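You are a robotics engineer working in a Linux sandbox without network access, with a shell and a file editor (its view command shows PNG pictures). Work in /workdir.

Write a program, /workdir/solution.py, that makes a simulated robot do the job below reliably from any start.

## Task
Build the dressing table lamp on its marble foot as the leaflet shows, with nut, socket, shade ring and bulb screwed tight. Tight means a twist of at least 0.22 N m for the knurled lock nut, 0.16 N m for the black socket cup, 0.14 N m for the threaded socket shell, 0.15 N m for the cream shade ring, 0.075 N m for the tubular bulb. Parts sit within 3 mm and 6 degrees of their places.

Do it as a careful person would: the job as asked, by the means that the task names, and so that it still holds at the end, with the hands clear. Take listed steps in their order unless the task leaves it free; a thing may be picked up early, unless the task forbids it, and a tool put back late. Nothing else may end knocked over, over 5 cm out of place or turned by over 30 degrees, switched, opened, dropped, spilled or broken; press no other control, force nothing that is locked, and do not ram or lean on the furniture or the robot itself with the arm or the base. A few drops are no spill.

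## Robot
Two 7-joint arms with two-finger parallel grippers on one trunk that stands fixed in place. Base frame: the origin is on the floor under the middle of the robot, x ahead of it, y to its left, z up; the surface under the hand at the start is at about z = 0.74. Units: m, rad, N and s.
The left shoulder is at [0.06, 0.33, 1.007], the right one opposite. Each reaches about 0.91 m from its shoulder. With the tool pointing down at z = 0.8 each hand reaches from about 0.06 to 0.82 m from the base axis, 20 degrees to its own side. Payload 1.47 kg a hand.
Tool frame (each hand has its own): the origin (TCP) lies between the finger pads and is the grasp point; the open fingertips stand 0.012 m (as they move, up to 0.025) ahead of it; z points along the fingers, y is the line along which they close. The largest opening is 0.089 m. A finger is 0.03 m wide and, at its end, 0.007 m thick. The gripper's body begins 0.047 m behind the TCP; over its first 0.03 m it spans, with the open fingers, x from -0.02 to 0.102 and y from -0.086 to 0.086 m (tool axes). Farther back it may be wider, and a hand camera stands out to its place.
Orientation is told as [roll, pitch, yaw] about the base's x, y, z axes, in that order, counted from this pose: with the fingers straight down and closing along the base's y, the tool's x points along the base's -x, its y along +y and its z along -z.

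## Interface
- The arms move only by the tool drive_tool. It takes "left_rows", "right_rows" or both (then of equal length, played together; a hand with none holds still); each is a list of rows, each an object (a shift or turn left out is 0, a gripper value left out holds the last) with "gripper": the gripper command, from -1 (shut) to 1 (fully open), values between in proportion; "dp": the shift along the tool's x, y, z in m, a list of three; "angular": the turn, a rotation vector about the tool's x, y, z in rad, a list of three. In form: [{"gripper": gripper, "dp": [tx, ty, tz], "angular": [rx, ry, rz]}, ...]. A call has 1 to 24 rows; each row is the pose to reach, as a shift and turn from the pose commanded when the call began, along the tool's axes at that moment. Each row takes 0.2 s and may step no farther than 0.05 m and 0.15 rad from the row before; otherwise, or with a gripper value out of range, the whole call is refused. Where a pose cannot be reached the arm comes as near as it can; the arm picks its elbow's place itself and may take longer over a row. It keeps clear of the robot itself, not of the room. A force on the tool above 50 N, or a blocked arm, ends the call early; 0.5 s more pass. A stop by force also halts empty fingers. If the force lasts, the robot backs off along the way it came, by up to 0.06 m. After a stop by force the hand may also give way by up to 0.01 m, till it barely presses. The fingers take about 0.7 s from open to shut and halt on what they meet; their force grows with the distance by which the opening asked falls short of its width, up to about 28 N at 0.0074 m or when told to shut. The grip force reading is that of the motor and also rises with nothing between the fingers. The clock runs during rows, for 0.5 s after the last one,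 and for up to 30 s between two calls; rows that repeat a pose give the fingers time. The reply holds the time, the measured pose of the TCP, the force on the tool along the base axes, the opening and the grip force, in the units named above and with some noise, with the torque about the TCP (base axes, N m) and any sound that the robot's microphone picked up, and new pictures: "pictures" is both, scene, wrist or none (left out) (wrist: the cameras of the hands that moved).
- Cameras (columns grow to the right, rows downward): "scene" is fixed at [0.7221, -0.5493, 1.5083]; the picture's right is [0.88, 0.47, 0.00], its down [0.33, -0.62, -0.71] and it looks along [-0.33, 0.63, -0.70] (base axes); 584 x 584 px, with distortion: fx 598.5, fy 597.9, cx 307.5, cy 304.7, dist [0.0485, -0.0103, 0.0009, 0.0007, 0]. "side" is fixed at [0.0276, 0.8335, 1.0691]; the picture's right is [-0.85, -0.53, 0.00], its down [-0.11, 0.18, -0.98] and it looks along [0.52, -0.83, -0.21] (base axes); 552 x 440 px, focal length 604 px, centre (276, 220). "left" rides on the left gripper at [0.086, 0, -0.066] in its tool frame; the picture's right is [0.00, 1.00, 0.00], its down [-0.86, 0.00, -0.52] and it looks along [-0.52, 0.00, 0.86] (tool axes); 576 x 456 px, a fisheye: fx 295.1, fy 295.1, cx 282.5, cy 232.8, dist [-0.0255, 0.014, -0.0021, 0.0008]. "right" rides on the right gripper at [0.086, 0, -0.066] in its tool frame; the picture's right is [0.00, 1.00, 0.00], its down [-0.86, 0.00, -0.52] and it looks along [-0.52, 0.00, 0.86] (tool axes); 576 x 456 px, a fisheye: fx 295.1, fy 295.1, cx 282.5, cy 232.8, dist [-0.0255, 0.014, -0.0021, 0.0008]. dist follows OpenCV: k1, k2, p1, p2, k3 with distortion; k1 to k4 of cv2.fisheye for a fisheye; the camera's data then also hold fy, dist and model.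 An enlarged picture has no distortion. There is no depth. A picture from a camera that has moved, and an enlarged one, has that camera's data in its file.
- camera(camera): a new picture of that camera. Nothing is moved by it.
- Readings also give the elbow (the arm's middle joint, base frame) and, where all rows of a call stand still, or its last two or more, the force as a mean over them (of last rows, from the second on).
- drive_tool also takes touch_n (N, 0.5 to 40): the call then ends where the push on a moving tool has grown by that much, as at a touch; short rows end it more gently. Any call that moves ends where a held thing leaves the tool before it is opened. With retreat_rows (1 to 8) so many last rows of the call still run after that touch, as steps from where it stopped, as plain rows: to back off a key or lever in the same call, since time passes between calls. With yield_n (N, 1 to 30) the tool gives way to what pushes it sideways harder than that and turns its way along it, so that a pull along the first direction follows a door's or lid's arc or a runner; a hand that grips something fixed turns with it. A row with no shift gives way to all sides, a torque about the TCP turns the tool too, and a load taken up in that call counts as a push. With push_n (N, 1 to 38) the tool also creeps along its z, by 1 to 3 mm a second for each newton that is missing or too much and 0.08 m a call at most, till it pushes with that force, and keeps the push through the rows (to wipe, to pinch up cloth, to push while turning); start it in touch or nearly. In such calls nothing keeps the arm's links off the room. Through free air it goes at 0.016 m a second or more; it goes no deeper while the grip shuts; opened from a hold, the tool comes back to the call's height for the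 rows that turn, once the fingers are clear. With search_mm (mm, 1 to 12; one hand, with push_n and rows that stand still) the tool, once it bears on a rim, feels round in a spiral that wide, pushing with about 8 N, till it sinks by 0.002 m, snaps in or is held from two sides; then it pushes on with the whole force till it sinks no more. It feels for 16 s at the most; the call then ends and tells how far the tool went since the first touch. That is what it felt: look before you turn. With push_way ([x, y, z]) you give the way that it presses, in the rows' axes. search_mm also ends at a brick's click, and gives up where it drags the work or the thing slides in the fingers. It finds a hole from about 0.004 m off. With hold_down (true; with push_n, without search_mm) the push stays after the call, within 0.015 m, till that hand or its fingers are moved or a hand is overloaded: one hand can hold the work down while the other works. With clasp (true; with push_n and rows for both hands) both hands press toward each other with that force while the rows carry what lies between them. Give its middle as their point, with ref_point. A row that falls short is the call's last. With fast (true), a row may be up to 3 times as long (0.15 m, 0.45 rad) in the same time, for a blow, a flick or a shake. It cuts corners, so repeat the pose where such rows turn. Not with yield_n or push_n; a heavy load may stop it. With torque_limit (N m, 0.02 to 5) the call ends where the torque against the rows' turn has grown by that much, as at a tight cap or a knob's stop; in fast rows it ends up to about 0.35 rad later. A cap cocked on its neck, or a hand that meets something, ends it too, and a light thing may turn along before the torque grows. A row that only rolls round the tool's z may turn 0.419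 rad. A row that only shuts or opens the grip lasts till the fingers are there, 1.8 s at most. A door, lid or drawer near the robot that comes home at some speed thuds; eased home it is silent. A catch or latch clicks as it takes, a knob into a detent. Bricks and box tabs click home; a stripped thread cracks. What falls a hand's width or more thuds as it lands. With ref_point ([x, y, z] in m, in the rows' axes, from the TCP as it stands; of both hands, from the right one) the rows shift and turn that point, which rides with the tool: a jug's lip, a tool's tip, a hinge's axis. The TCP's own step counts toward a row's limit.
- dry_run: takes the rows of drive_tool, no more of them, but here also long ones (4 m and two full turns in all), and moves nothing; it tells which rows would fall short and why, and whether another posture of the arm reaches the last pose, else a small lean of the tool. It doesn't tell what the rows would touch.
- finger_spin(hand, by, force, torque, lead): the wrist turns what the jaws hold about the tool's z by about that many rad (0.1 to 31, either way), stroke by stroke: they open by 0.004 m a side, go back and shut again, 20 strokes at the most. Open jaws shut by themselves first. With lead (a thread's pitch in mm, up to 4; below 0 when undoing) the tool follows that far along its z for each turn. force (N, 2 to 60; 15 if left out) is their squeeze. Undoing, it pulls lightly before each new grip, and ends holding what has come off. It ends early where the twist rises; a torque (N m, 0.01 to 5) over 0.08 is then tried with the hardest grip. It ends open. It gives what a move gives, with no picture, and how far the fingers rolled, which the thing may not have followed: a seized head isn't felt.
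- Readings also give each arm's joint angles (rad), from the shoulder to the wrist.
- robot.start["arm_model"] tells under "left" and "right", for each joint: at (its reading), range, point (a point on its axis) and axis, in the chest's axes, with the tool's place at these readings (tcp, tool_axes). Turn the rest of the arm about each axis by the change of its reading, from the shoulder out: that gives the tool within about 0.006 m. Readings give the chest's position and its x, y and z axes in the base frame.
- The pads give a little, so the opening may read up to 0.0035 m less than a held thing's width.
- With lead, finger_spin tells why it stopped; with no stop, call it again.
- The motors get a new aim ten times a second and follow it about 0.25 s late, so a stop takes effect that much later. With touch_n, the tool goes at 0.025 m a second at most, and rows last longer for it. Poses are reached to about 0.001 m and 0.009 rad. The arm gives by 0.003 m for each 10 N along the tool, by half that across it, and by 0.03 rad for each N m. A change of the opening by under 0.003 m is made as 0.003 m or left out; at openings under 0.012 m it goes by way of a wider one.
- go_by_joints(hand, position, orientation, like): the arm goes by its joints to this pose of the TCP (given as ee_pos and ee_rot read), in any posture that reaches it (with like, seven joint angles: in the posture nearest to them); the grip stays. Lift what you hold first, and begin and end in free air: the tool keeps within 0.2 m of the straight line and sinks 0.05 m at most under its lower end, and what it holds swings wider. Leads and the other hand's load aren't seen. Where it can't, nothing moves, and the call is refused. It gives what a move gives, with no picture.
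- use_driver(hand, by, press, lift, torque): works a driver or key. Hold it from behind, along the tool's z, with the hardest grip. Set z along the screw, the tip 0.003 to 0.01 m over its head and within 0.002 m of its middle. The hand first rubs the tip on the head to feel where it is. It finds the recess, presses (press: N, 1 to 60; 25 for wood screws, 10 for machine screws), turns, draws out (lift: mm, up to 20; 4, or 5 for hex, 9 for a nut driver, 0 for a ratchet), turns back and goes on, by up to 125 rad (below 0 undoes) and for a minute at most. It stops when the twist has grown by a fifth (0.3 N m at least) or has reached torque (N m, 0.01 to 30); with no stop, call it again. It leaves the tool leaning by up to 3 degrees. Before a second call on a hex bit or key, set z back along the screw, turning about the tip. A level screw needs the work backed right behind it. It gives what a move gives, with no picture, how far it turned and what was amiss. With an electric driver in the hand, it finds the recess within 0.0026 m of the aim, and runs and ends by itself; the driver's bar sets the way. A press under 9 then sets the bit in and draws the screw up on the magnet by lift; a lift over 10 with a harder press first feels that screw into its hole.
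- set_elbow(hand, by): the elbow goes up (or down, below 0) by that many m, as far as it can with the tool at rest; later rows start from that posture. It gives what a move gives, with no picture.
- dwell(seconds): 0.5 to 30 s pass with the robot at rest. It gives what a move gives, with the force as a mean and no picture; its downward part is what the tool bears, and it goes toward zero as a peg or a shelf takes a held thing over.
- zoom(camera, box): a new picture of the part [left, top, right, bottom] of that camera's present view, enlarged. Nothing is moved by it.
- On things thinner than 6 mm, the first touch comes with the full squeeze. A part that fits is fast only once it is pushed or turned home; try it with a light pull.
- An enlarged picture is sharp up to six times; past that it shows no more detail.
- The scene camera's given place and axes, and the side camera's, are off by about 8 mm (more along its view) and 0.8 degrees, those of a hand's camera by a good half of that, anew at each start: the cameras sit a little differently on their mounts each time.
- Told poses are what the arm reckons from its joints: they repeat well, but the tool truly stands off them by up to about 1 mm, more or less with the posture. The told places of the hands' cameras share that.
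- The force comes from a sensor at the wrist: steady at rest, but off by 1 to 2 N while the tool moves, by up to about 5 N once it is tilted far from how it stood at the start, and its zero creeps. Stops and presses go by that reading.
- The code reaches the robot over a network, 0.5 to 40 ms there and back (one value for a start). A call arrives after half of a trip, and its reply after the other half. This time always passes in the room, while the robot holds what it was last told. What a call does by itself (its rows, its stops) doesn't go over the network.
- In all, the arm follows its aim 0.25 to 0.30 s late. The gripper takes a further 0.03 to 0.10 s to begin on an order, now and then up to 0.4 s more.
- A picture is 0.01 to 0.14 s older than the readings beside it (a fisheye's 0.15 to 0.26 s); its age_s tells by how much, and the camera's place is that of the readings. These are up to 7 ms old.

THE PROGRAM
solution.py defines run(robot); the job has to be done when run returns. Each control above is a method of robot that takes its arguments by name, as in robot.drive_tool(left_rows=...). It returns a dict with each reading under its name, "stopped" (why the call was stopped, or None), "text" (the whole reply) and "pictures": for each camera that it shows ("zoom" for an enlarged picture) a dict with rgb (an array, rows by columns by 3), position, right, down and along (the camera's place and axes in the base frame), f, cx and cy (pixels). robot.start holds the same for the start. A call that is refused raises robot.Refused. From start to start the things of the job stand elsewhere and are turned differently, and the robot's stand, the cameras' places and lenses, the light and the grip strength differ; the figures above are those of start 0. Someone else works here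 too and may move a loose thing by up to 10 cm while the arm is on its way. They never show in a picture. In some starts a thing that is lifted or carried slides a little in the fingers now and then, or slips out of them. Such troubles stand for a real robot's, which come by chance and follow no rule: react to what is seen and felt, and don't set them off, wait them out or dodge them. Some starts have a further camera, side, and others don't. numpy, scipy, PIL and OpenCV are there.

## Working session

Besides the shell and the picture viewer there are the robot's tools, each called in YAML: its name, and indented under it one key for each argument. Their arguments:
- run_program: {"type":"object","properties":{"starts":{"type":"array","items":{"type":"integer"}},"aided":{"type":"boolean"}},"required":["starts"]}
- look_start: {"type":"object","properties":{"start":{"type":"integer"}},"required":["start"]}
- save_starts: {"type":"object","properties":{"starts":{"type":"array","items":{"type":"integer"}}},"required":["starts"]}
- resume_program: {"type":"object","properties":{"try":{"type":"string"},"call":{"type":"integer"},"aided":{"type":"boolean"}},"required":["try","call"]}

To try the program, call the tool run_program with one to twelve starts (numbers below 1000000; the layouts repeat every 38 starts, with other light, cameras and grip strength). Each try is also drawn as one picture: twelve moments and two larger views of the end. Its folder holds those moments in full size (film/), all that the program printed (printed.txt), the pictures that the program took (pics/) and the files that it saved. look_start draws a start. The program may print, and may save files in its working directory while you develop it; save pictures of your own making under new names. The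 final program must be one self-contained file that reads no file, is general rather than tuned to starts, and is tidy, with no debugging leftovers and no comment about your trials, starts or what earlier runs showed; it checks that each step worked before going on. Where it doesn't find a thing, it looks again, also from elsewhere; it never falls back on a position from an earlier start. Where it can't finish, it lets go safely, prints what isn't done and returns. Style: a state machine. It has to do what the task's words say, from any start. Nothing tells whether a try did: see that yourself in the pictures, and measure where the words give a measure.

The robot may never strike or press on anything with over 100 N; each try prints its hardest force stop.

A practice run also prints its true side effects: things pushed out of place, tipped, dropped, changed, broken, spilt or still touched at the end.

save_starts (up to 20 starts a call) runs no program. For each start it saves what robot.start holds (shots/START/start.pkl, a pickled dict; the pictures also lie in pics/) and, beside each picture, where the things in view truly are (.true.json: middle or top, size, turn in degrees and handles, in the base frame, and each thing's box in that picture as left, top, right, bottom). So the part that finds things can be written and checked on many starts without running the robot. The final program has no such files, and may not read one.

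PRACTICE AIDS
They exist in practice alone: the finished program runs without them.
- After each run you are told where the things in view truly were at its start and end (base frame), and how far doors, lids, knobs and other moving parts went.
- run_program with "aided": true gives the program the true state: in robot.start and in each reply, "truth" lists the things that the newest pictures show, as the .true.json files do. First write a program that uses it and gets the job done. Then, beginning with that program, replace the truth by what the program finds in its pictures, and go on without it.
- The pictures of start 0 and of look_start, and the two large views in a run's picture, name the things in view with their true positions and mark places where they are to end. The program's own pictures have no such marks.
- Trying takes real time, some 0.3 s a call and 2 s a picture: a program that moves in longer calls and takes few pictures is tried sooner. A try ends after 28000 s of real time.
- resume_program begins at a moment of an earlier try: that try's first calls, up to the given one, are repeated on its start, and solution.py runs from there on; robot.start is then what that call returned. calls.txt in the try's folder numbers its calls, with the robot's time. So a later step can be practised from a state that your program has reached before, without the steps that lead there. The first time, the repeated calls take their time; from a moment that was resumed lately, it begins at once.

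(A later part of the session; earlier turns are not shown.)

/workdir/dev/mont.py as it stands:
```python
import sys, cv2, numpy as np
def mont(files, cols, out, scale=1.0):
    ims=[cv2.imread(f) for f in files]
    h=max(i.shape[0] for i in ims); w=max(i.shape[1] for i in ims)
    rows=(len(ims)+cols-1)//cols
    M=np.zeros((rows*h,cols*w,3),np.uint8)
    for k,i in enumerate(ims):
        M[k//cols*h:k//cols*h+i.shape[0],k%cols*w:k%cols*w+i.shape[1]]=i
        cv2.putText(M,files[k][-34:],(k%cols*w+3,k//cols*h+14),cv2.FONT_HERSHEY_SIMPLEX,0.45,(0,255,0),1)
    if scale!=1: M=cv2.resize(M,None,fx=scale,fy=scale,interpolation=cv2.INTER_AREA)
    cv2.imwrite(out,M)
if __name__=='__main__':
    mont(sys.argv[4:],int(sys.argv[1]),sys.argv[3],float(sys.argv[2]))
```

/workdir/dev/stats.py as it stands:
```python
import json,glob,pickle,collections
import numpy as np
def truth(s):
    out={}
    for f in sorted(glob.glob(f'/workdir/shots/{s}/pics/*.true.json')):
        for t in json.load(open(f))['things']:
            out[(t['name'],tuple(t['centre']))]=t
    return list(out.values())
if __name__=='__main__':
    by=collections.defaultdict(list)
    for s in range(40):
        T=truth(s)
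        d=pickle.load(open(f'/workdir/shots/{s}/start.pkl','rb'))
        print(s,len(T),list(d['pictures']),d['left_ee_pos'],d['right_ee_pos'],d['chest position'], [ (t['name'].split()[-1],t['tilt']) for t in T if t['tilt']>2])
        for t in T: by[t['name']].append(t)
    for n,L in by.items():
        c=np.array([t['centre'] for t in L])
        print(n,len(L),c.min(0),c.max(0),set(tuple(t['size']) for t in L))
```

```bash
cd /workdir; ls -la runs/003_start0 runs/003_start0/*/; cat runs/003_start0/calls.txt; python3 dev/mont.py 3 1 dev/m1.png runs/003_start0/pics/00[1-9]*.png
```

```text
runs/003_start0:
total 788
drwxr-xr-x 4 agent agent   4096 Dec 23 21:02 .
drwxr-xr-x 3 agent agent   4096 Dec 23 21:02 ..
-rw-r--r-- 1 agent agent     88 Jan  1  1970 calls.txt
drwxr-xr-x 2 agent agent   4096 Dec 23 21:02 film
-rw-r--r-- 1 agent agent 776504 Jan  1  1970 film.png
drwxr-xr-x 2 agent agent   4096 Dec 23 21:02 pics
-rw-r--r-- 1 agent agent   2107 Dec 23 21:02 printed.txt
-rw-r--r-- 1 agent agent    881 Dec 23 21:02 solution.py

runs/003_start0/film/:
total 2312
drwxr-xr-x 2 agent agent   4096 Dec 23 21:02 .
drwxr-xr-x 4 agent agent   4096 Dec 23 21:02 ..
-rw-r--r-- 1 agent agent 193226 Jan  1  1970 00_0s.png
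-rw-r--r-- 1 agent agent 193226 Jan  1  1970 01_0s.png
-rw-r--r-- 1 agent agent 193226 Jan  1  1970 02_0s.png
-rw-r--r-- 1 agent agent 193226 Jan  1  1970 03_0s.png
-rw-r--r-- 1 agent agent 193226 Jan  1  1970 04_0s.png
-rw-r--r-- 1 agent agent 193226 Jan  1  1970 05_0s.png
-rw-r--r-- 1 agent agent 193917 Jan  1  1970 06_2s.png
-rw-r--r-- 1 agent agent 193917 Jan  1  1970 07_2s.png
-rw-r--r-- 1 agent agent 193917 Jan  1  1970 08_2s.png
-rw-r--r-- 1 agent agent 193917 Jan  1  1970 09_2s.png
-rw-r--r-- 1 agent agent 193917 Jan  1  1970 10_2s.png
-rw-r--r-- 1 agent agent 193917 Jan  1  1970 11_2s.png

runs/003_start0/pics/:
total 3496
drwxr-xr-x 2 agent agent   4096 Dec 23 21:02 .
drwxr-xr-x 4 agent agent   4096 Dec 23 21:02 ..
-rw-r--r-- 1 agent agent    270 Jan  1  1970 000_left.json
-rw-r--r-- 1 agent agent 323786 Jan  1  1970 000_left.png
-rw-r--r-- 1 agent agent    273 Jan  1  1970 000_right.json
-rw-r--r-- 1 agent agent 348994 Jan  1  1970 000_right.png
-rw-r--r-- 1 agent agent    275 Jan  1  1970 000_scene.json
-rw-r--r-- 1 agent agent 535868 Jan  1  1970 000_scene.png
-rw-r--r-- 1 agent agent    198 Jan  1  1970 000_side.json
-rw-r--r-- 1 agent agent 406016 Jan  1  1970 000_side.png
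-rw-r--r-- 1 agent agent    199 Jan  1  1970 001_zoom.json
-rw-r--r-- 1 agent agent 419565 Jan  1  1970 001_zoom.png
-rw-r--r-- 1 agent agent    194 Jan  1  1970 002_zoom.json
-rw-r--r-- 1 agent agent 385207 Jan  1  1970 002_zoom.png
-rw-r--r-- 1 agent agent    197 Jan  1  1970 003_zoom.json
-rw-r--r-- 1 agent agent 342090 Jan  1  1970 003_zoom.png
-rw-r--r-- 1 agent agent    273 Jan  1  1970 005_left.json
-rw-r--r-- 1 agent agent 333229 Jan  1  1970 005_left.png
-rw-r--r-- 1 agent agent    197 Jan  1  1970 006_zoom.json
-rw-r--r-- 1 agent agent 414932 Jan  1  1970 006_zoom.png
1 0.1 s zoom
2 0.1 s zoom
3 0.1 s zoom
4 2.2 s go_by_joints
5 2.2 s camera
6 2.3 s zoom
```

View /workdir/dev/m1.png

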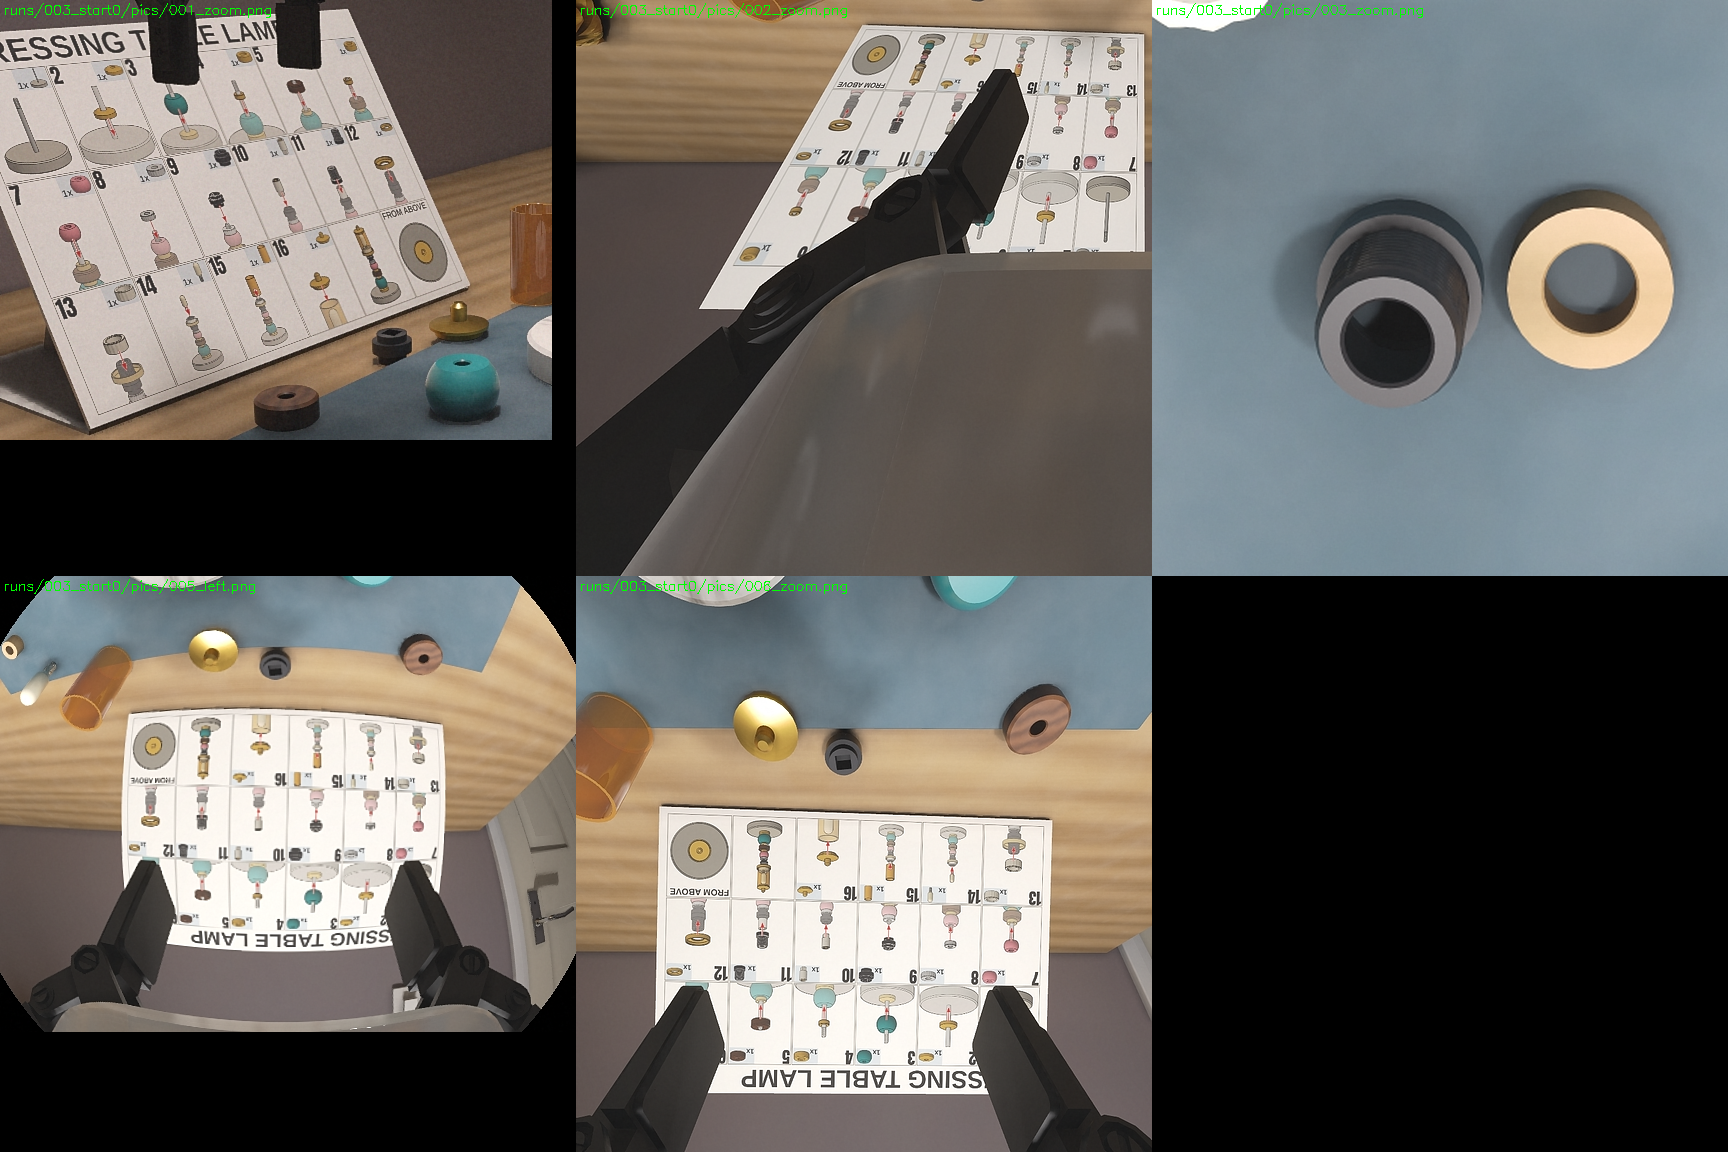

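```bash
cd /workdir; cat > dev/cam.py <<'E'
import numpy as np, cv2, json
def project(p, X):
    X=np.asarray(X,float); d=X-np.asarray(p['position'])
    x,y,z=d@np.asarray(p['right']),d@np.asarray(p['down']),d@np.asarray(p['along'])
    fy=p.get('fy',p['f'])
    if p.get('model')=='fisheye':
        r=np.hypot(x,y)+1e-12; th=np.arctan2(r,z); k=p['dist']
        td=th*(1+k[0]*th**2+k[1]*th**4+k[2]*th**6+k[3]*th**8)
        a,b=x/r*td,y/r*td
    else:
        a,b=x/z,y/z
        if 'dist' in p:
            k=p['dist']; r2=a*a+b*b; s=1+k[0]*r2+k[1]*r2**2+k[4]*r2**3
            a,b=a*s+2*k[2]*a*b+k[3]*(r2+2*a*a), b*s+k[2]*(r2+2*b*b)+2*k[3]*a*b
    return np.stack([p['f']*a+p['cx'],fy*b+p['cy']],-1)
def load(f):
    p=json.load(open(f.replace('.png','.json')))
    p['rgb']=cv2.imread(f)[...,::-1].copy()
    for k in ('position','right','down','along'): p[k]=np.array(p[k])
    return p
E
cat > solution.py <<'E'
import os, sys, numpy as np, cv2
sys.path.insert(0,'/workdir/dev')
from cam import *
def run(robot):
    r=robot.go_by_joints(hand='left',position=[0.55,0.14,1.0],orientation=[0,-0.7,0])
    r=robot.camera(camera='left')
    ims=[]
    for j,(a,b) in enumerate([(215,335),(150,270),(85,205)]):
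        row=[]
        for l in (335,228,120):
            r=robot.zoom(camera='left', box=[l,a-20,l+120,b-20])
            row.append(r['pictures']['zoom']['rgb'][::-1,::-1])
        ims.append(np.hstack(row))
    cv2.imwrite('leaf.png',np.vstack(ims)[...,::-1])
E
```

```text
(no output)
```

run_program:
  starts: [0]
  aided: true

```text
start 0: the program ran to its end; ended at 2 s after 11 calls; force stops 0; side effects: none; picture: runs/004_start0/film.png
truly, at the start (base frame, m): brass plinth middle [0.343, 0.305, 0.755], turned -90.0 degrees; teal ceramic ball middle [0.489, 0.205, 0.767], turned 116.0 degrees; brass spacer middle [0.342, 0.243, 0.754], turned 88.0 degrees; walnut drum middle [0.582, 0.282, 0.758], turned 157.0 degrees; brass spacer middle [0.287, 0.239, 0.751], turned -28.0 degrees; pink ceramic bead middle [0.305, 0.161, 0.76], turned 177.0 degrees; porcelain core middle [0.255, -0.038, 0.751], turned -87.0 degrees; brass gallery dish middle [0.347, -0.254, 0.752], turned -149.0 degrees; amber glass chimney middle [0.59, -0.048, 0.791], turned -172.0 degrees; brass crown middle [0.59, 0.072, 0.763], turned 180.0 degrees; knurled lock nut middle [0.436, 0.299, 0.754], turned -92.0 degrees; black socket cup middle [0.612, 0.133, 0.752], turned -84.0 degrees; threaded socket shell middle [0.425, -0.122, 0.767], turned -90.0 degrees; cream shade ring middle [0.354, -0.154, 0.758], turned 175.0 degrees; tubular bulb middle [0.57, -0.133, 0.783], turned -132.0 degrees; lamp leaflet middle [0.779, 0.145, 0.873], turned -92.0 degrees
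truly, at the end (base frame, m): brass plinth middle [0.343, 0.305, 0.755], turned -90.0 degrees; teal ceramic ball middle [0.489, 0.205, 0.767], turned 116.0 degrees; brass spacer middle [0.342, 0.243, 0.754], turned 88.0 degrees; walnut drum middle [0.582, 0.282, 0.758], turned 157.0 degrees; brass spacer middle [0.287, 0.239, 0.751], turned -28.0 degrees; pink ceramic bead middle [0.305, 0.161, 0.76], turned 177.0 degrees; porcelain core middle [0.255, -0.038, 0.751], turned -87.0 degrees; brass gallery dish middle [0.347, -0.254, 0.752], turned -149.0 degrees; amber glass chimney middle [0.59, -0.048, 0.791], turned -172.0 degrees; brass crown middle [0.59, 0.072, 0.763], turned 180.0 degrees; knurled lock nut middle [0.436, 0.299, 0.754], turned -92.0 degrees; black socket cup middle [0.612, 0.133, 0.752], turned -84.0 degrees; threaded socket shell middle [0.425, -0.122, 0.767], turned -90.0 degrees; cream shade ring middle [0.354, -0.154, 0.758], turned 175.0 degrees; tubular bulb middle [0.57, -0.133, 0.783], turned -132.0 degrees; marble lamp foot middle [0.443, 0.065, 0.825], turned -90.0 degrees
```

View /workdir/runs/004_start0/leaf.png

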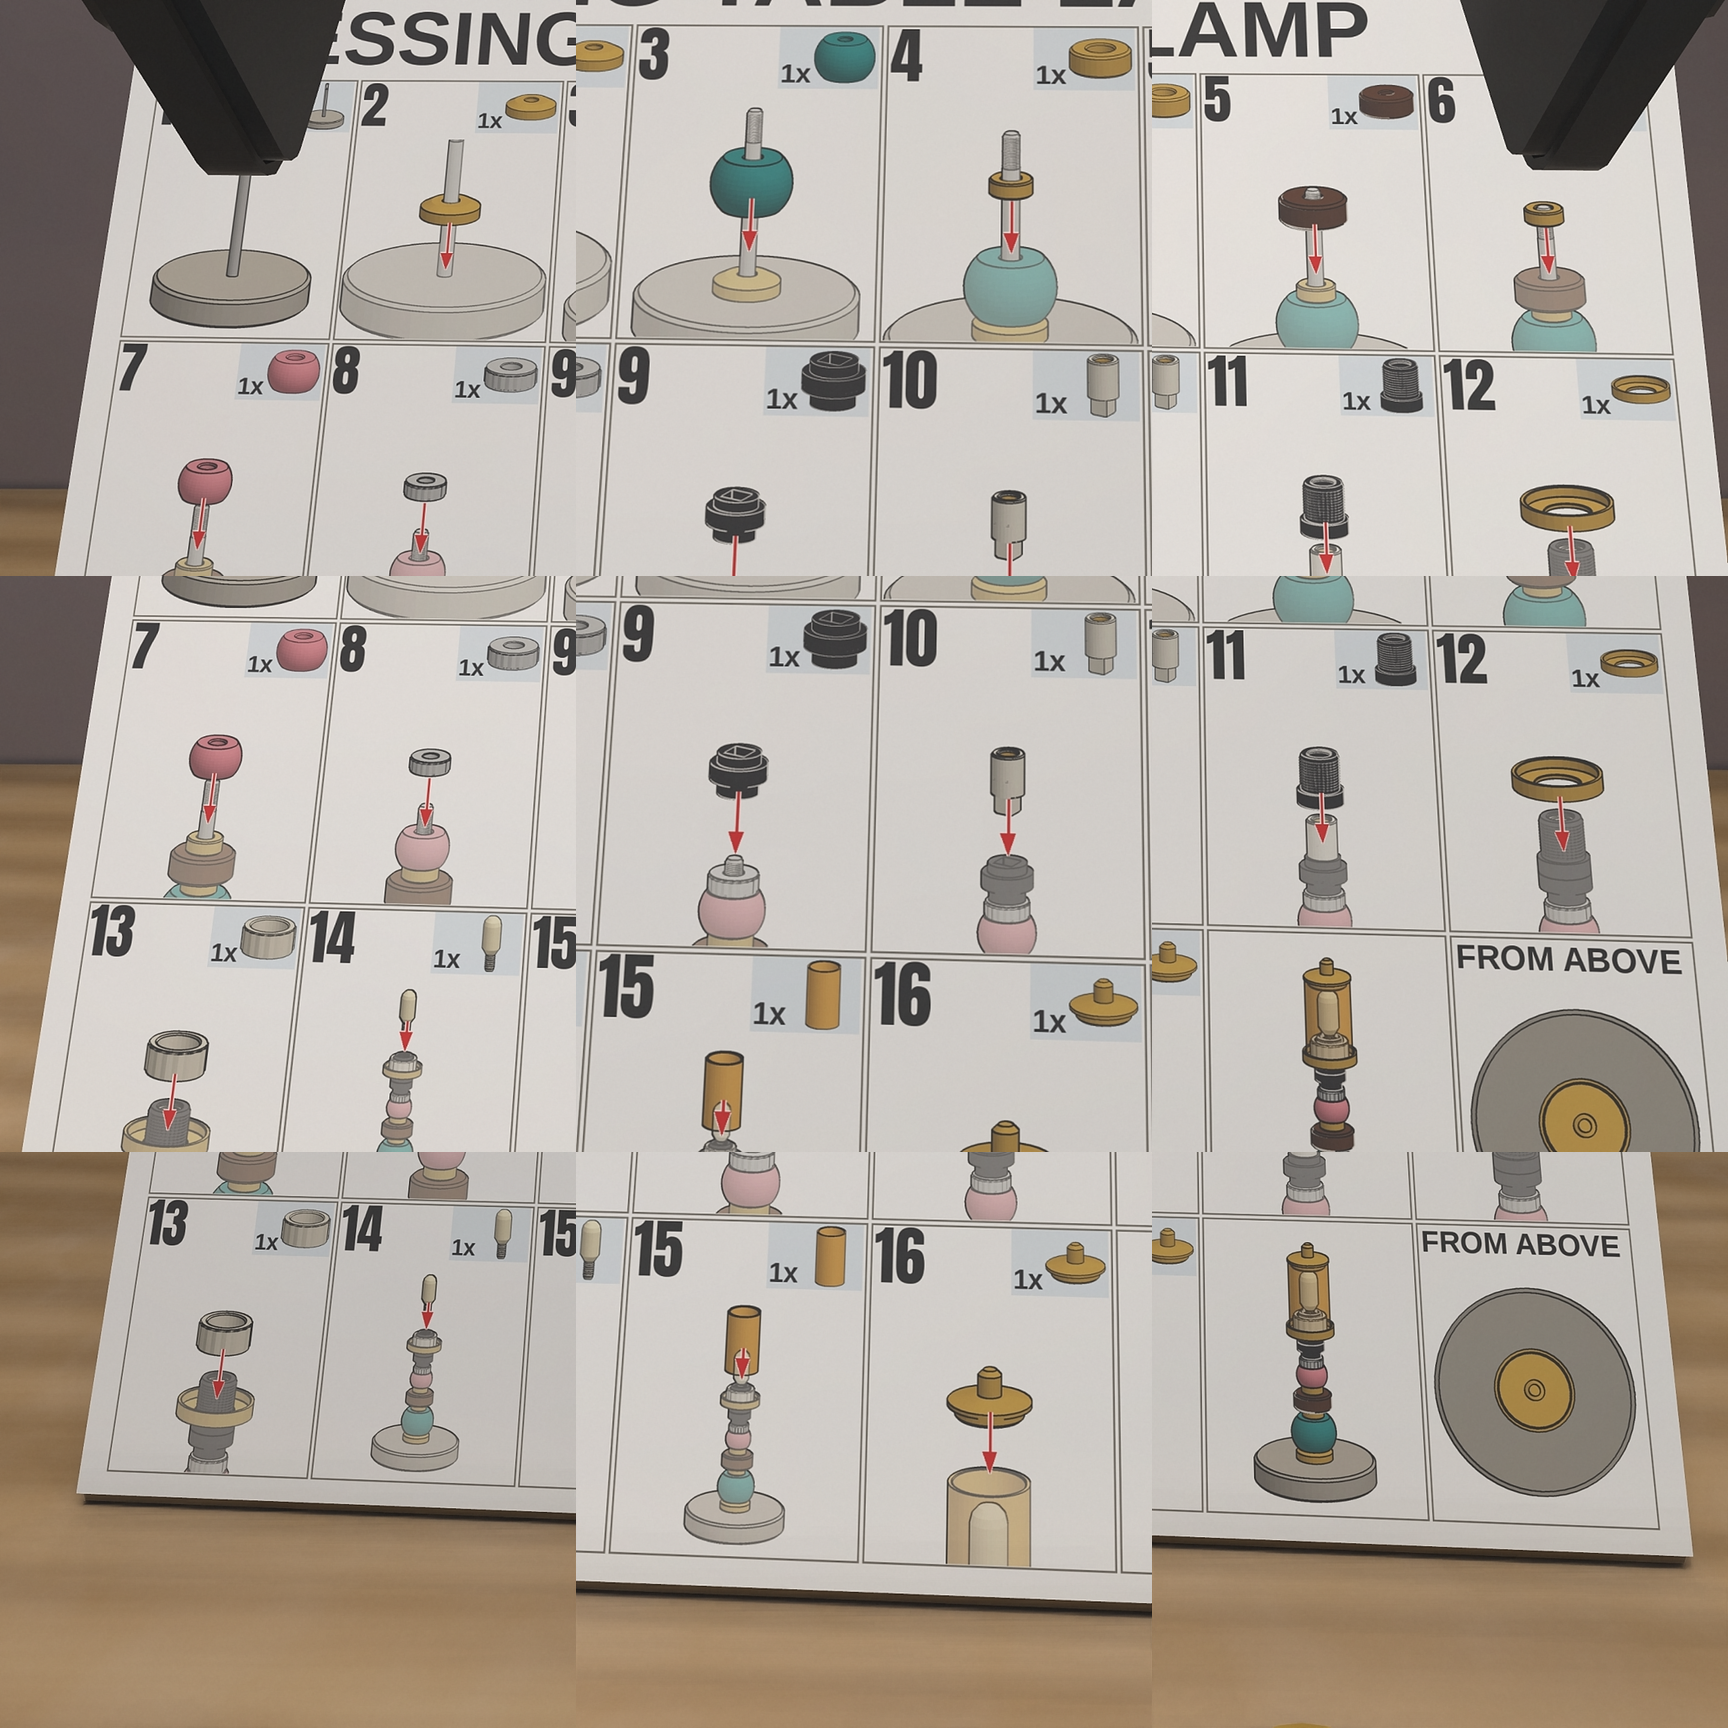

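```bash
cd /workdir
python3 - <<'E'
import sys; sys.path.insert(0,'/workdir/dev')
from stats import *
for s in range(38):
    T=truth(s)
    f=[t for t in T if 'foot' in t['name'] or 'leaflet' in t['name']][0]
    P=[t for t in T if t is not f]
    g=[]
    for i,a in enumerate(P):
        for b in P[:i]:
            d=np.hypot(*(np.array(a['centre'])-b['centre'])[:2])-a['size'][0]/2-b['size'][0]/2
            g.append((round(d,3),a['name'].split()[-1],b['name'].split()[-1]))
    df=min(np.hypot(*(np.array(a['centre'])-f['centre'])[:2])-a['size'][0]/2 for a in P)
    print(s,f['name'][:6],f['centre'],f['yaw'],round(df,3),[(float(a),b,c) for a,b,c in sorted(g)[:2]])
E
cat > solution.py <<'E'
import os, sys, numpy as np, cv2
sys.path.insert(0,'/workdir/dev')
from cam import *
def zoom_at(robot,cam,p,X,half):
    X=np.array(X); u=project(p,X); d=np.linalg.norm(X-p['position'])
    h=max(half/d*p['f'],10)
    return robot.zoom(camera=cam,box=[int(u[0]-h),int(u[1]-h),int(u[0]+h),int(u[1]+h)])['pictures']['zoom']
def run(robot):
    T=robot.start['truth']
    ims=[]
    robot.go_by_joints(hand='right',position=[0.3,-0.45,1.1],orientation=[0,0,0])
    robot.go_by_joints(hand='left',position=[0.3,0.45,1.1],orientation=[0,0,0])
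    for t in T:
        c=np.array(t['centre']); hand='left' if c[1]>-0.03 else 'right'
        if 'foot' in t['name']: c[2]=0.89
        if 'leaf' in t['name']: continue
        pos=c+[-0.04,0,0.17]; pos[2]=max(pos[2],0.94)
        try:
            robot.go_by_joints(hand=hand,position=list(pos),orientation=[0,0,0])
        except robot.Refused as e:
            print(t['name'],e); continue
        p=robot.camera(camera=hand)['pictures'][hand]
        z=zoom_at(robot,hand,p,c,max(t['size'][0],t['size'][2] if 'foot' not in t['name'] else 0)*0.75 if 'foot' not in t['name'] else 0.03)
        ims.append(cv2.resize(z['rgb'][::-1,::-1],(432,432),interpolation=cv2.INTER_AREA))
        robot.go_by_joints(hand=hand,position=[0.35,0.4 if hand=='left' else -0.4,1.05],orientation=[0,0,0])
    while len(ims)%4: ims.append(ims[0]*0)
    cv2.imwrite('parts.png',np.vstack([np.hstack(ims[i:i+4]) for i in range(0,len(ims),4)])[...,::-1])
E
```

```text
0 lamp l [0.779, 0.145, 0.873] -92.0 0.151 [(0.024, 'cup', 'crown'), (0.029, 'spacer', 'plinth')]
1 marble [0.543, -0.135, 0.825] -90.0 0.1 [(0.024, 'drum', 'ball'), (0.029, 'spacer', 'drum')]
2 marble [0.493, -0.035, 0.825] -90.0 0.111 [(0.031, 'bulb', 'shell'), (0.031, 'spacer', 'ball')]
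3 marble [0.493, -0.085, 0.825] -90.0 0.111 [(0.034, 'nut', 'spacer'), (0.034, 'ring', 'dish')]
4 marble [0.443, -0.035, 0.825] -90.0 0.107 [(0.025, 'bead', 'ball'), (0.026, 'spacer', 'plinth')]
5 marble [0.393, 0.015, 0.825] -90.0 0.114 [(0.023, 'bulb', 'ring'), (0.033, 'spacer', 'ball')]
6 marble [0.393, -0.085, 0.825] -90.0 0.094 [(0.03, 'spacer', 'plinth'), (0.036, 'bead', 'spacer')]
7 marble [0.443, -0.085, 0.825] -90.0 0.118 [(0.027, 'spacer', 'drum'), (0.031, 'drum', 'ball')]
8 marble [0.443, 0.015, 0.825] -90.0 0.102 [(0.037, 'cup', 'core'), (0.037, 'cup', 'crown')]
9 marble [0.493, 0.015, 0.825] -90.0 0.099 [(0.029, 'spacer', 'spacer'), (0.03, 'bulb', 'shell')]
10 marble [0.443, 0.015, 0.825] -90.0 0.094 [(0.03, 'drum', 'ball'), (0.034, 'nut', 'chimney')]
11 marble [0.393, -0.085, 0.825] -90.0 0.118 [(0.031, 'spacer', 'drum'), (0.032, 'chimney', 'core')]
12 marble [0.393, -0.035, 0.825] -90.0 0.105 [(0.03, 'drum', 'ball'), (0.031, 'nut', 'ball')]
13 marble [0.543, -0.035, 0.825] -90.0 0.106 [(0.018, 'spacer', 'plinth'), (0.035, 'bead', 'spacer')]
14 marble [0.393, -0.085, 0.825] -90.0 0.094 [(0.022, 'ball', 'plinth'), (0.023, 'crown', 'spacer')]
15 marble [0.493, 0.015, 0.825] -90.0 0.101 [(0.035, 'crown', 'spacer'), (0.036, 'bead', 'drum')]
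16 marble [0.493, -0.085, 0.825] -90.0 0.096 [(0.028, 'nut', 'drum'), (0.036, 'spacer', 'plinth')]
17 marble [0.393, -0.085, 0.825] -90.0 0.105 [(0.034, 'nut', 'spacer'), (0.042, 'bead', 'spacer')]
18 marble [0.393, -0.085, 0.825] -90.0 0.101 [(0.032, 'nut', 'spacer'), (0.039, 'nut', 'drum')]
19 marble [0.493, -0.035, 0.825] -90.0 0.098 [(0.025, 'crown', 'spacer'), (0.028, 'drum', 'spacer')]
20 marble [0.443, 0.065, 0.825] -90.0 0.099 [(0.032, 'nut', 'drum'), (0.034, 'bulb', 'shell')]
21 marble [0.393, -0.135, 0.825] -90.0 0.109 [(0.037, 'bead', 'plinth'), (0.037, 'spacer', 'spacer')]
22 marble [0.443, 0.015, 0.825] -90.0 0.094 [(0.02, 'crown', 'core'), (0.037, 'spacer', 'ball')]
23 marble [0.443, -0.035, 0.825] -90.0 0.098 [(0.031, 'spacer', 'drum'), (0.033, 'spacer', 'plinth')]
24 marble [0.493, -0.135, 0.825] -90.0 0.094 [(0.029, 'crown', 'ball'), (0.031, 'spacer', 'plinth')]
25 marble [0.543, 0.065, 0.825] -90.0 0.102 [(0.031, 'bead', 'drum'), (0.031, 'ring', 'shell')]
26 marble [0.393, 0.015, 0.825] -90.0 0.102 [(0.03, 'nut', 'ball'), (0.033, 'bulb', 'ring')]
27 marble [0.543, -0.085, 0.825] -90.0 0.108 [(0.031, 'crown', 'ball'), (0.036, 'nut', 'spacer')]
28 marble [0.443, -0.135, 0.825] -90.0 0.137 [(0.038, 'spacer', 'plinth'), (0.045, 'crown', 'ball')]
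29 lamp l [0.696, -0.034, 0.873] -92.0 0.133 [(0.026, 'spacer', 'drum'), (0.029, 'shell', 'dish')]
30 marble [0.493, -0.085, 0.825] -90.0 0.094 [(0.033, 'crown', 'drum'), (0.034, 'ring', 'core')]
31 marble [0.393, 0.015, 0.825] -90.0 0.098 [(0.028, 'nut', 'ball'), (0.034, 'nut', 'bead')]
32 marble [0.393, -0.035, 0.825] -90.0 0.117 [(0.021, 'nut', 'spacer'), (0.033, 'bulb', 'cup')]
33 marble [0.543, 0.065, 0.825] -90.0 0.112 [(0.032, 'bulb', 'shell'), (0.032, 'spacer', 'plinth')]
34 marble [0.393, 0.065, 0.825] -90.0 0.115 [(0.029, 'crown', 'spacer'), (0.041, 'spacer', 'ball')]
35 marble [0.393, 0.015, 0.825] -90.0 0.095 [(0.019, 'shell', 'core'), (0.025, 'ring', 'chimney')]
36 marble [0.493, -0.135, 0.825] -90.0 0.114 [(0.02, 'nut', 'bead'), (0.027, 'spacer', 'plinth')]
37 marble [0.493, -0.085, 0.825] -90.0 0.094 [(0.02, 'crown', 'spacer'), (0.028, 'bead', 'plinth')]
```

run_program:
  starts: [9]
  aided: true

```text
start 9: the program ran to its end; ended at 71 s after 66 calls; force stops 0; side effects: none; picture: runs/005_start9/film.png
truly, at the start (base frame, m): brass plinth middle [0.393, 0.255, 0.755], turned -90.0 degrees; teal ceramic ball middle [0.608, 0.138, 0.767], turned -13.0 degrees; brass spacer middle [0.361, 0.167, 0.754], turned -169.0 degrees; walnut drum middle [0.584, 0.236, 0.758], turned -60.0 degrees; brass spacer middle [0.358, 0.113, 0.754], turned 22.0 degrees; pink ceramic bead middle [0.455, 0.205, 0.76], turned 12.0 degrees; porcelain core middle [0.419, -0.114, 0.769], turned -81.0 degrees; brass gallery dish middle [0.397, -0.196, 0.754], turned 83.0 degrees; amber glass chimney middle [0.354, -0.055, 0.791], turned 159.0 degrees; brass crown middle [0.63, 0.034, 0.763], turned -157.0 degrees; knurled lock nut middle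 [0.518, 0.125, 0.754], turned -119.0 degrees; black socket cup middle [0.327, 0.304, 0.752], turned 27.0 degrees; threaded socket shell middle [0.612, -0.264, 0.767], turned 55.0 degrees; cream shade ring middle [0.673, -0.146, 0.749], turned 175.0 degrees; tubular bulb middle [0.555, -0.259, 0.783], turned -80.0 degrees; marble lamp foot middle [0.493, 0.015, 0.825], turned -90.0 degrees
truly, at the end (base frame, m): brass plinth middle [0.393, 0.255, 0.755], turned -90.0 degrees; teal ceramic ball middle [0.608, 0.138, 0.767], turned -13.0 degrees; brass spacer middle [0.361, 0.167, 0.754], turned -169.0 degrees; walnut drum middle [0.584, 0.236, 0.758], turned -60.0 degrees; brass spacer middle [0.358, 0.113, 0.754], turned 22.0 degrees; pink ceramic bead middle [0.455, 0.205, 0.76], turned 12.0 degrees; porcelain core middle [0.419, -0.114, 0.769], turned -81.0 degrees; brass gallery dish middle [0.397, -0.196, 0.754], turned 83.0 degrees; amber glass chimney middle [0.354, -0.055, 0.791], turned 159.0 degrees; brass crown middle [0.63, 0.034, 0.763], turned -157.0 degrees; knurled lock nut middle [0.518, 0.125, 0.754], turned -119.0 degrees; black socket cup middle [0.327, 0.304, 0.752], turned 27.0 degrees; threaded socket shell middle [0.612, -0.264, 0.767], turned 55.0 degrees; cream shade ring middle [0.673, -0.146, 0.749], turned 175.0 degrees; tubular bulb middle [0.555, -0.259, 0.783], turned -80.0 degrees; yellow t-shirt middle [0.65, -0.528, 0.775], its own corners (two of the hem, then the upper outer ends) [[0.623, -0.486, 0.741], [0.66, -0.526, 0.741], [0.623, -0.641, 0.741], [0.614, -0.558, 0.741]], the middle of its top edge [0.629, -0.56, 0.798], 16% lying open
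```

View /workdir/runs/005_start9/parts.png

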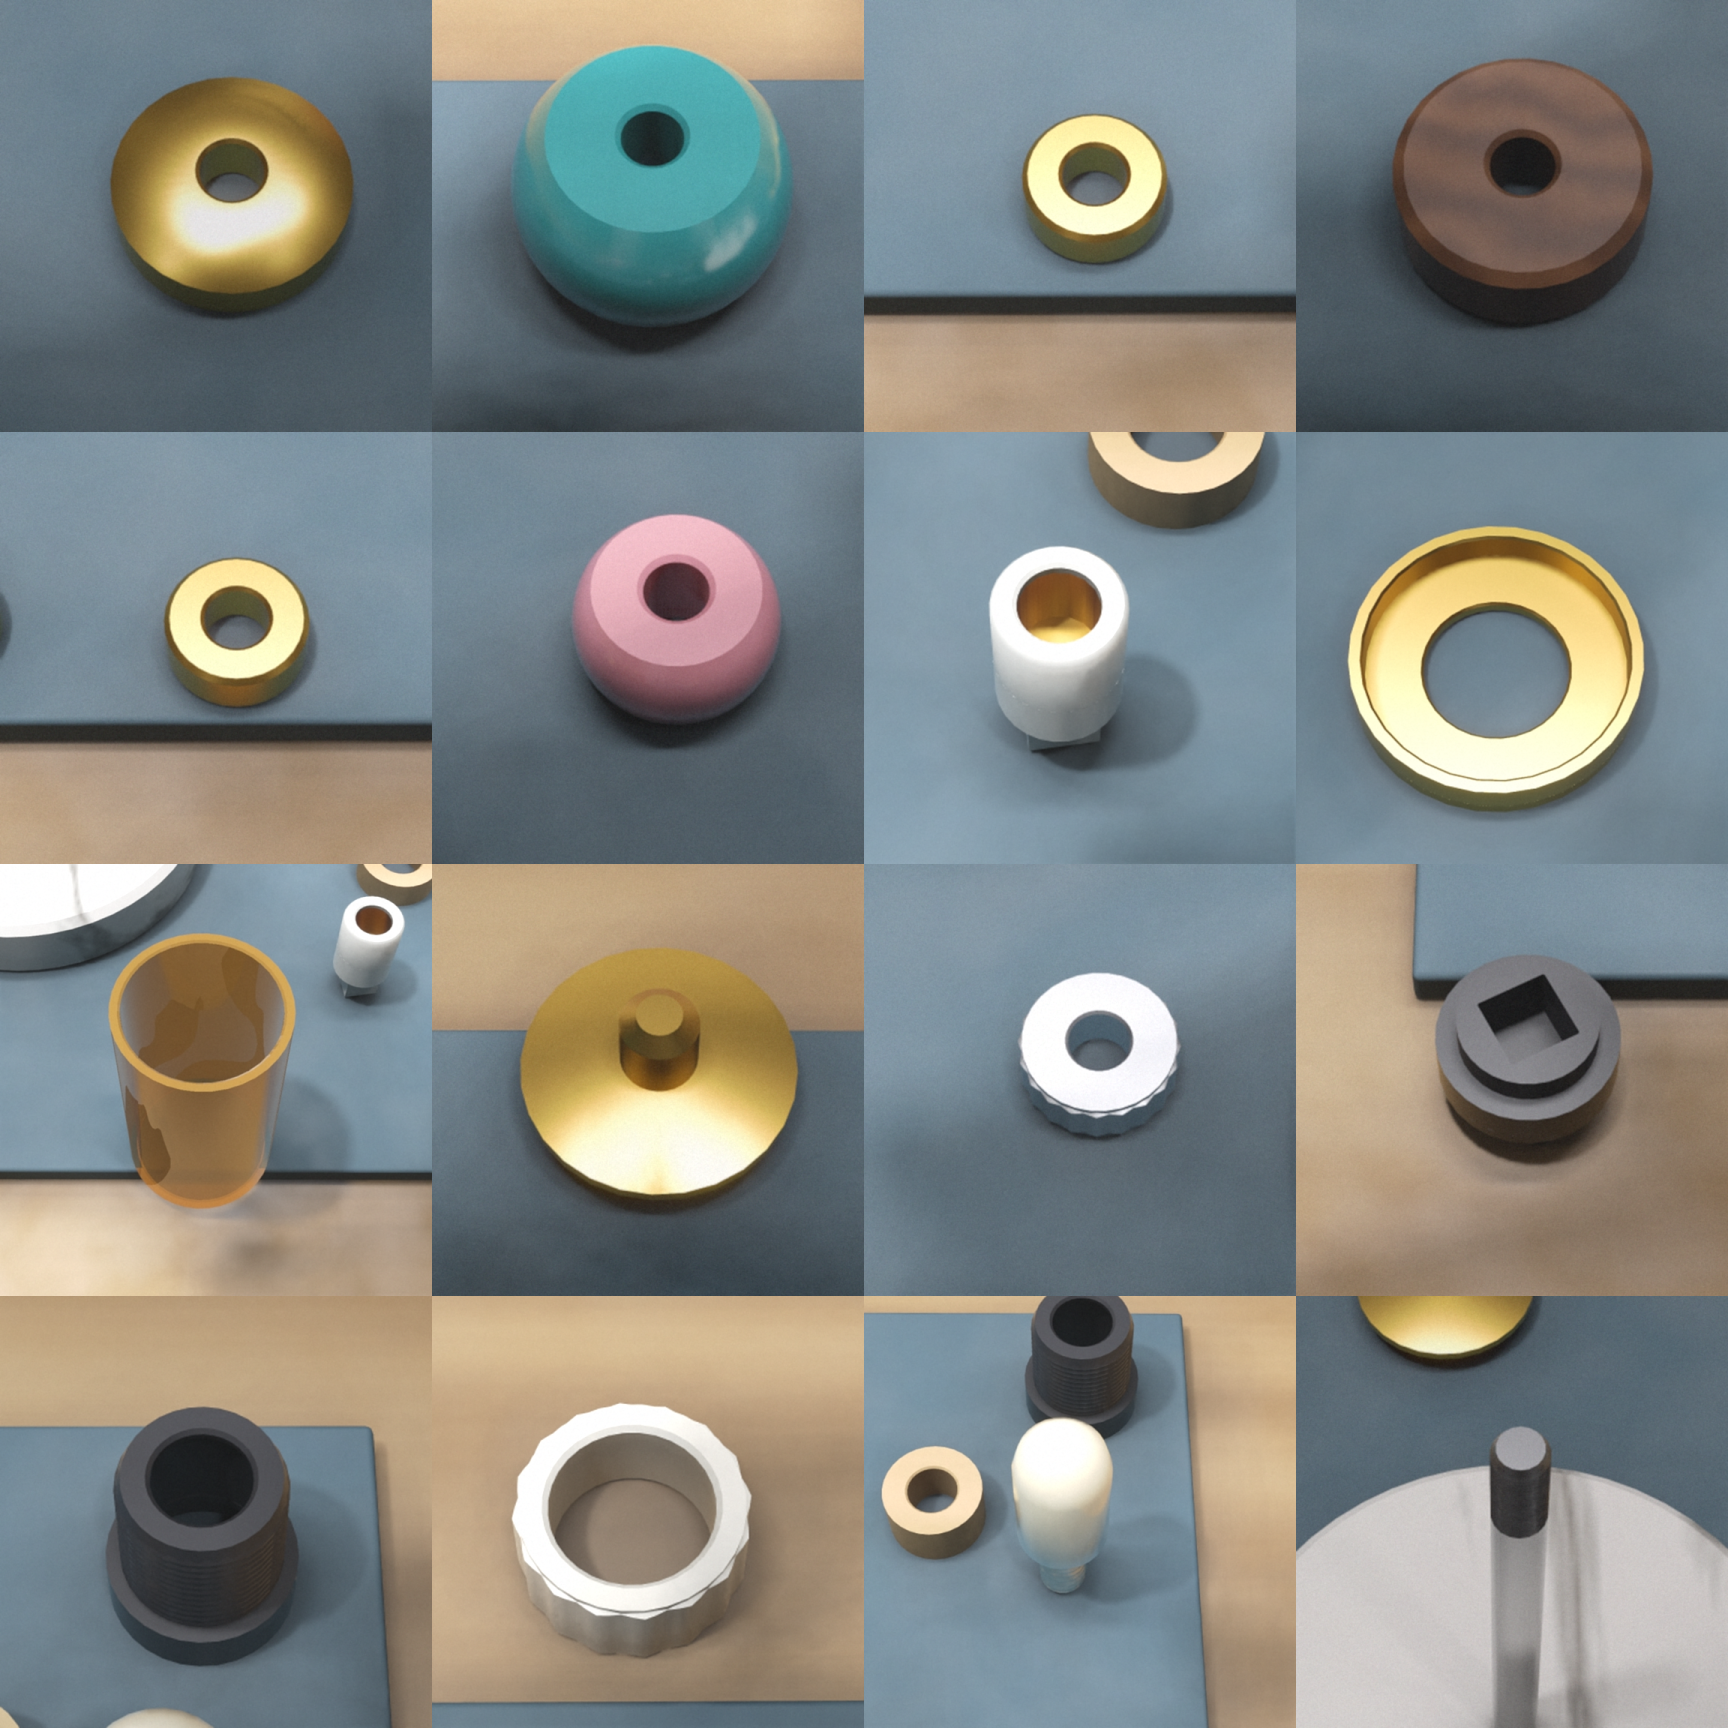

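```bash
cd /workdir; cat > dev/mot.py <<'E'
import numpy as np, cv2
from scipy.spatial.transform import Rotation as Rot
from cam import *
R0=np.diag([-1.,1,-1])
def rpy2R(r): return Rot.from_euler('xyz',r).as_matrix()@R0
def R2rpy(R): return Rot.from_matrix(R@R0).as_euler('xyz')
def rv(v): return Rot.from_rotvec(v).as_matrix()
def down(yaw): return rpy2R([0,0,yaw])
class Arm:
    def __init__(s,W,side): s.W=W; s.side=side; s.robot=W.robot
    def g(s,k): return s.W.last[s.side+'_'+k]
    @property
    def p(s): return np.array(s.g('ee_pos'))
    @property
    def R(s): return rpy2R(s.g('ee_rot'))
    def drive(s,rows,**kw):
        return s.W.call('drive_tool',**{s.side+'_rows':rows},**kw)
    def move(s,p=None,R=None,step=0.04,turn=0.13,gap=None,**kw):
        p=s.p if p is None else np.array(p,float); R=s.R if R is None else R
        while True:
            dp=s.R.T@(p-s.p); da=Rot.from_matrix(s.R.T@R).as_rotvec()
            n=int(max(np.ceil(np.linalg.norm(dp)/step),np.ceil(np.linalg.norm(da)/turn),1))
            rows=[dict(dp=(dp*i/n).tolist(),angular=(da*i/n).tolist()) for i in range(1,min(n,24)+1)]
            if gap is not None: rows[0]['gripper']=gap/0.089*2-1
            r=s.drive(rows,**kw)
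            if n<=24 or r['stopped']: return r
    def grip(s,gap): return s.drive([dict(gripper=float(np.clip(gap/0.089*2-1,-1,1)))])
    def joints(s,p,R,**kw): return s.W.call('go_by_joints',hand=s.side,position=list(map(float,p)),orientation=R2rpy(R).tolist(),**kw)
    def pic(s): return s.W.call('camera',camera=s.side)['pictures'][s.side]
    def zoom(s,p,X,half):
        X=np.array(X); u=project(p,X); d=np.linalg.norm(X-p['position'])
        h=max(half/d*p['f'],10)
        return s.W.call('zoom',camera=s.side,box=[int(u[0]-h),int(u[1]-h),int(u[0]+h),int(u[1]+h)])['pictures']['zoom']
class World:
    def __init__(s,robot):
        s.robot=robot; s.last=dict(robot.start); s.L=Arm(s,'left'); s.Rt=Arm(s,'right'); s.truth={}
    def call(s,name,**kw):
        r=getattr(s.robot,name)(**kw); s.last.update(r); return r
def tile(ims,n,sz=None):
    if sz: ims=[cv2.resize(i,(sz,sz),interpolation=cv2.INTER_AREA) for i in ims]
    ims=list(ims)
    while len(ims)%n: ims.append(ims[0]*0)
    return np.vstack([np.hstack(ims[i:i+n]) for i in range(0,len(ims),n)])[...,::-1]
E
cat > solution.py <<'E'
import os, sys, numpy as np, cv2, pickle
sys.path.insert(0,'/workdir/dev')
from mot import *
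def run(robot):
    W=World(robot)
    T=robot.start['truth']
    out=[]
    W.Rt.joints([0.35,-0.4,1.05],down(0)); W.L.joints([0.35,0.4,1.05],down(0))
    for t in T:
        c=np.array(t['centre']); n=t['name']
        if 'foot' in n or 'leaf' in n: continue
        A,B,sg=(W.L,W.Rt,1) if c[1]>0 else (W.Rt,W.L,-1)
        top=t['foot_top_z'][1]; bot=t['foot_top_z'][0]
        A.move([c[0],c[1],0.97],down(0),gap=t['size'][0]+0.016)
        z=max(top-0.002,bot+0.024)
        if 'crown' in n: z=top+0.004
        r=A.move([c[0],c[1],z],down(0),step=0.03)
        e=A.p-[c[0],c[1],z]
        A.grip(0)
        print(n,e.round(4),A.g('ee_rot'),'gap',A.g('finger_gap'),A.g('grip_force'),A.g('contact_force'),r['stopped'])
        A.move([c[0],c[1],1.0],down(0))
        H=np.array([0.42,0.06*sg,1.03])
        A.move(H,down(0))
        ph=A.pic(); zh=A.zoom(ph,A.p,0.04)
        C=H+[0,0,c[2]-z]
        # other camera looks level along +-y with the tool 31 deg off in the level plane
        al=np.array([0.6,0.8*sg,0.0]); up=np.array([0,0,1.])*sg
        zt=rv(up*0.543)@al; xt=np.cross(up,zt); yt=np.cross(zt,xt); Rb=np.stack([xt,yt,zt],1)
        cam=C-al*0.22; pb=cam-Rb@[0.086,0,-0.066]
        try:
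            B.joints(pb,Rb)
            p=B.pic(); zz=B.zoom(p,C,max(t['size'][0],t['size'][2])*0.5+0.015)
            out.append((n,A.p,A.R,A.g('finger_gap'),z-bot,zh,zz))
            B.joints([0.35,-0.4*sg,1.05],down(0))
        except robot.Refused as e: print(e)
        A.move([c[0],c[1],1.0],down(0)); A.move([c[0],c[1],z+0.0005],down(0),step=0.025); A.grip(t['size'][0]+0.016)
        A.move([c[0],c[1],1.0],down(0)); A.move([0.35,0.4*sg,1.05],down(0))
    pickle.dump(out,open('prof.pkl','wb'))
    cv2.imwrite('hand.png',tile([o[5]['rgb'] for o in out],5,380))
    cv2.imwrite('side.png',tile([o[6]['rgb'] for o in out],4,480))
E
```

```text
(no output)
```

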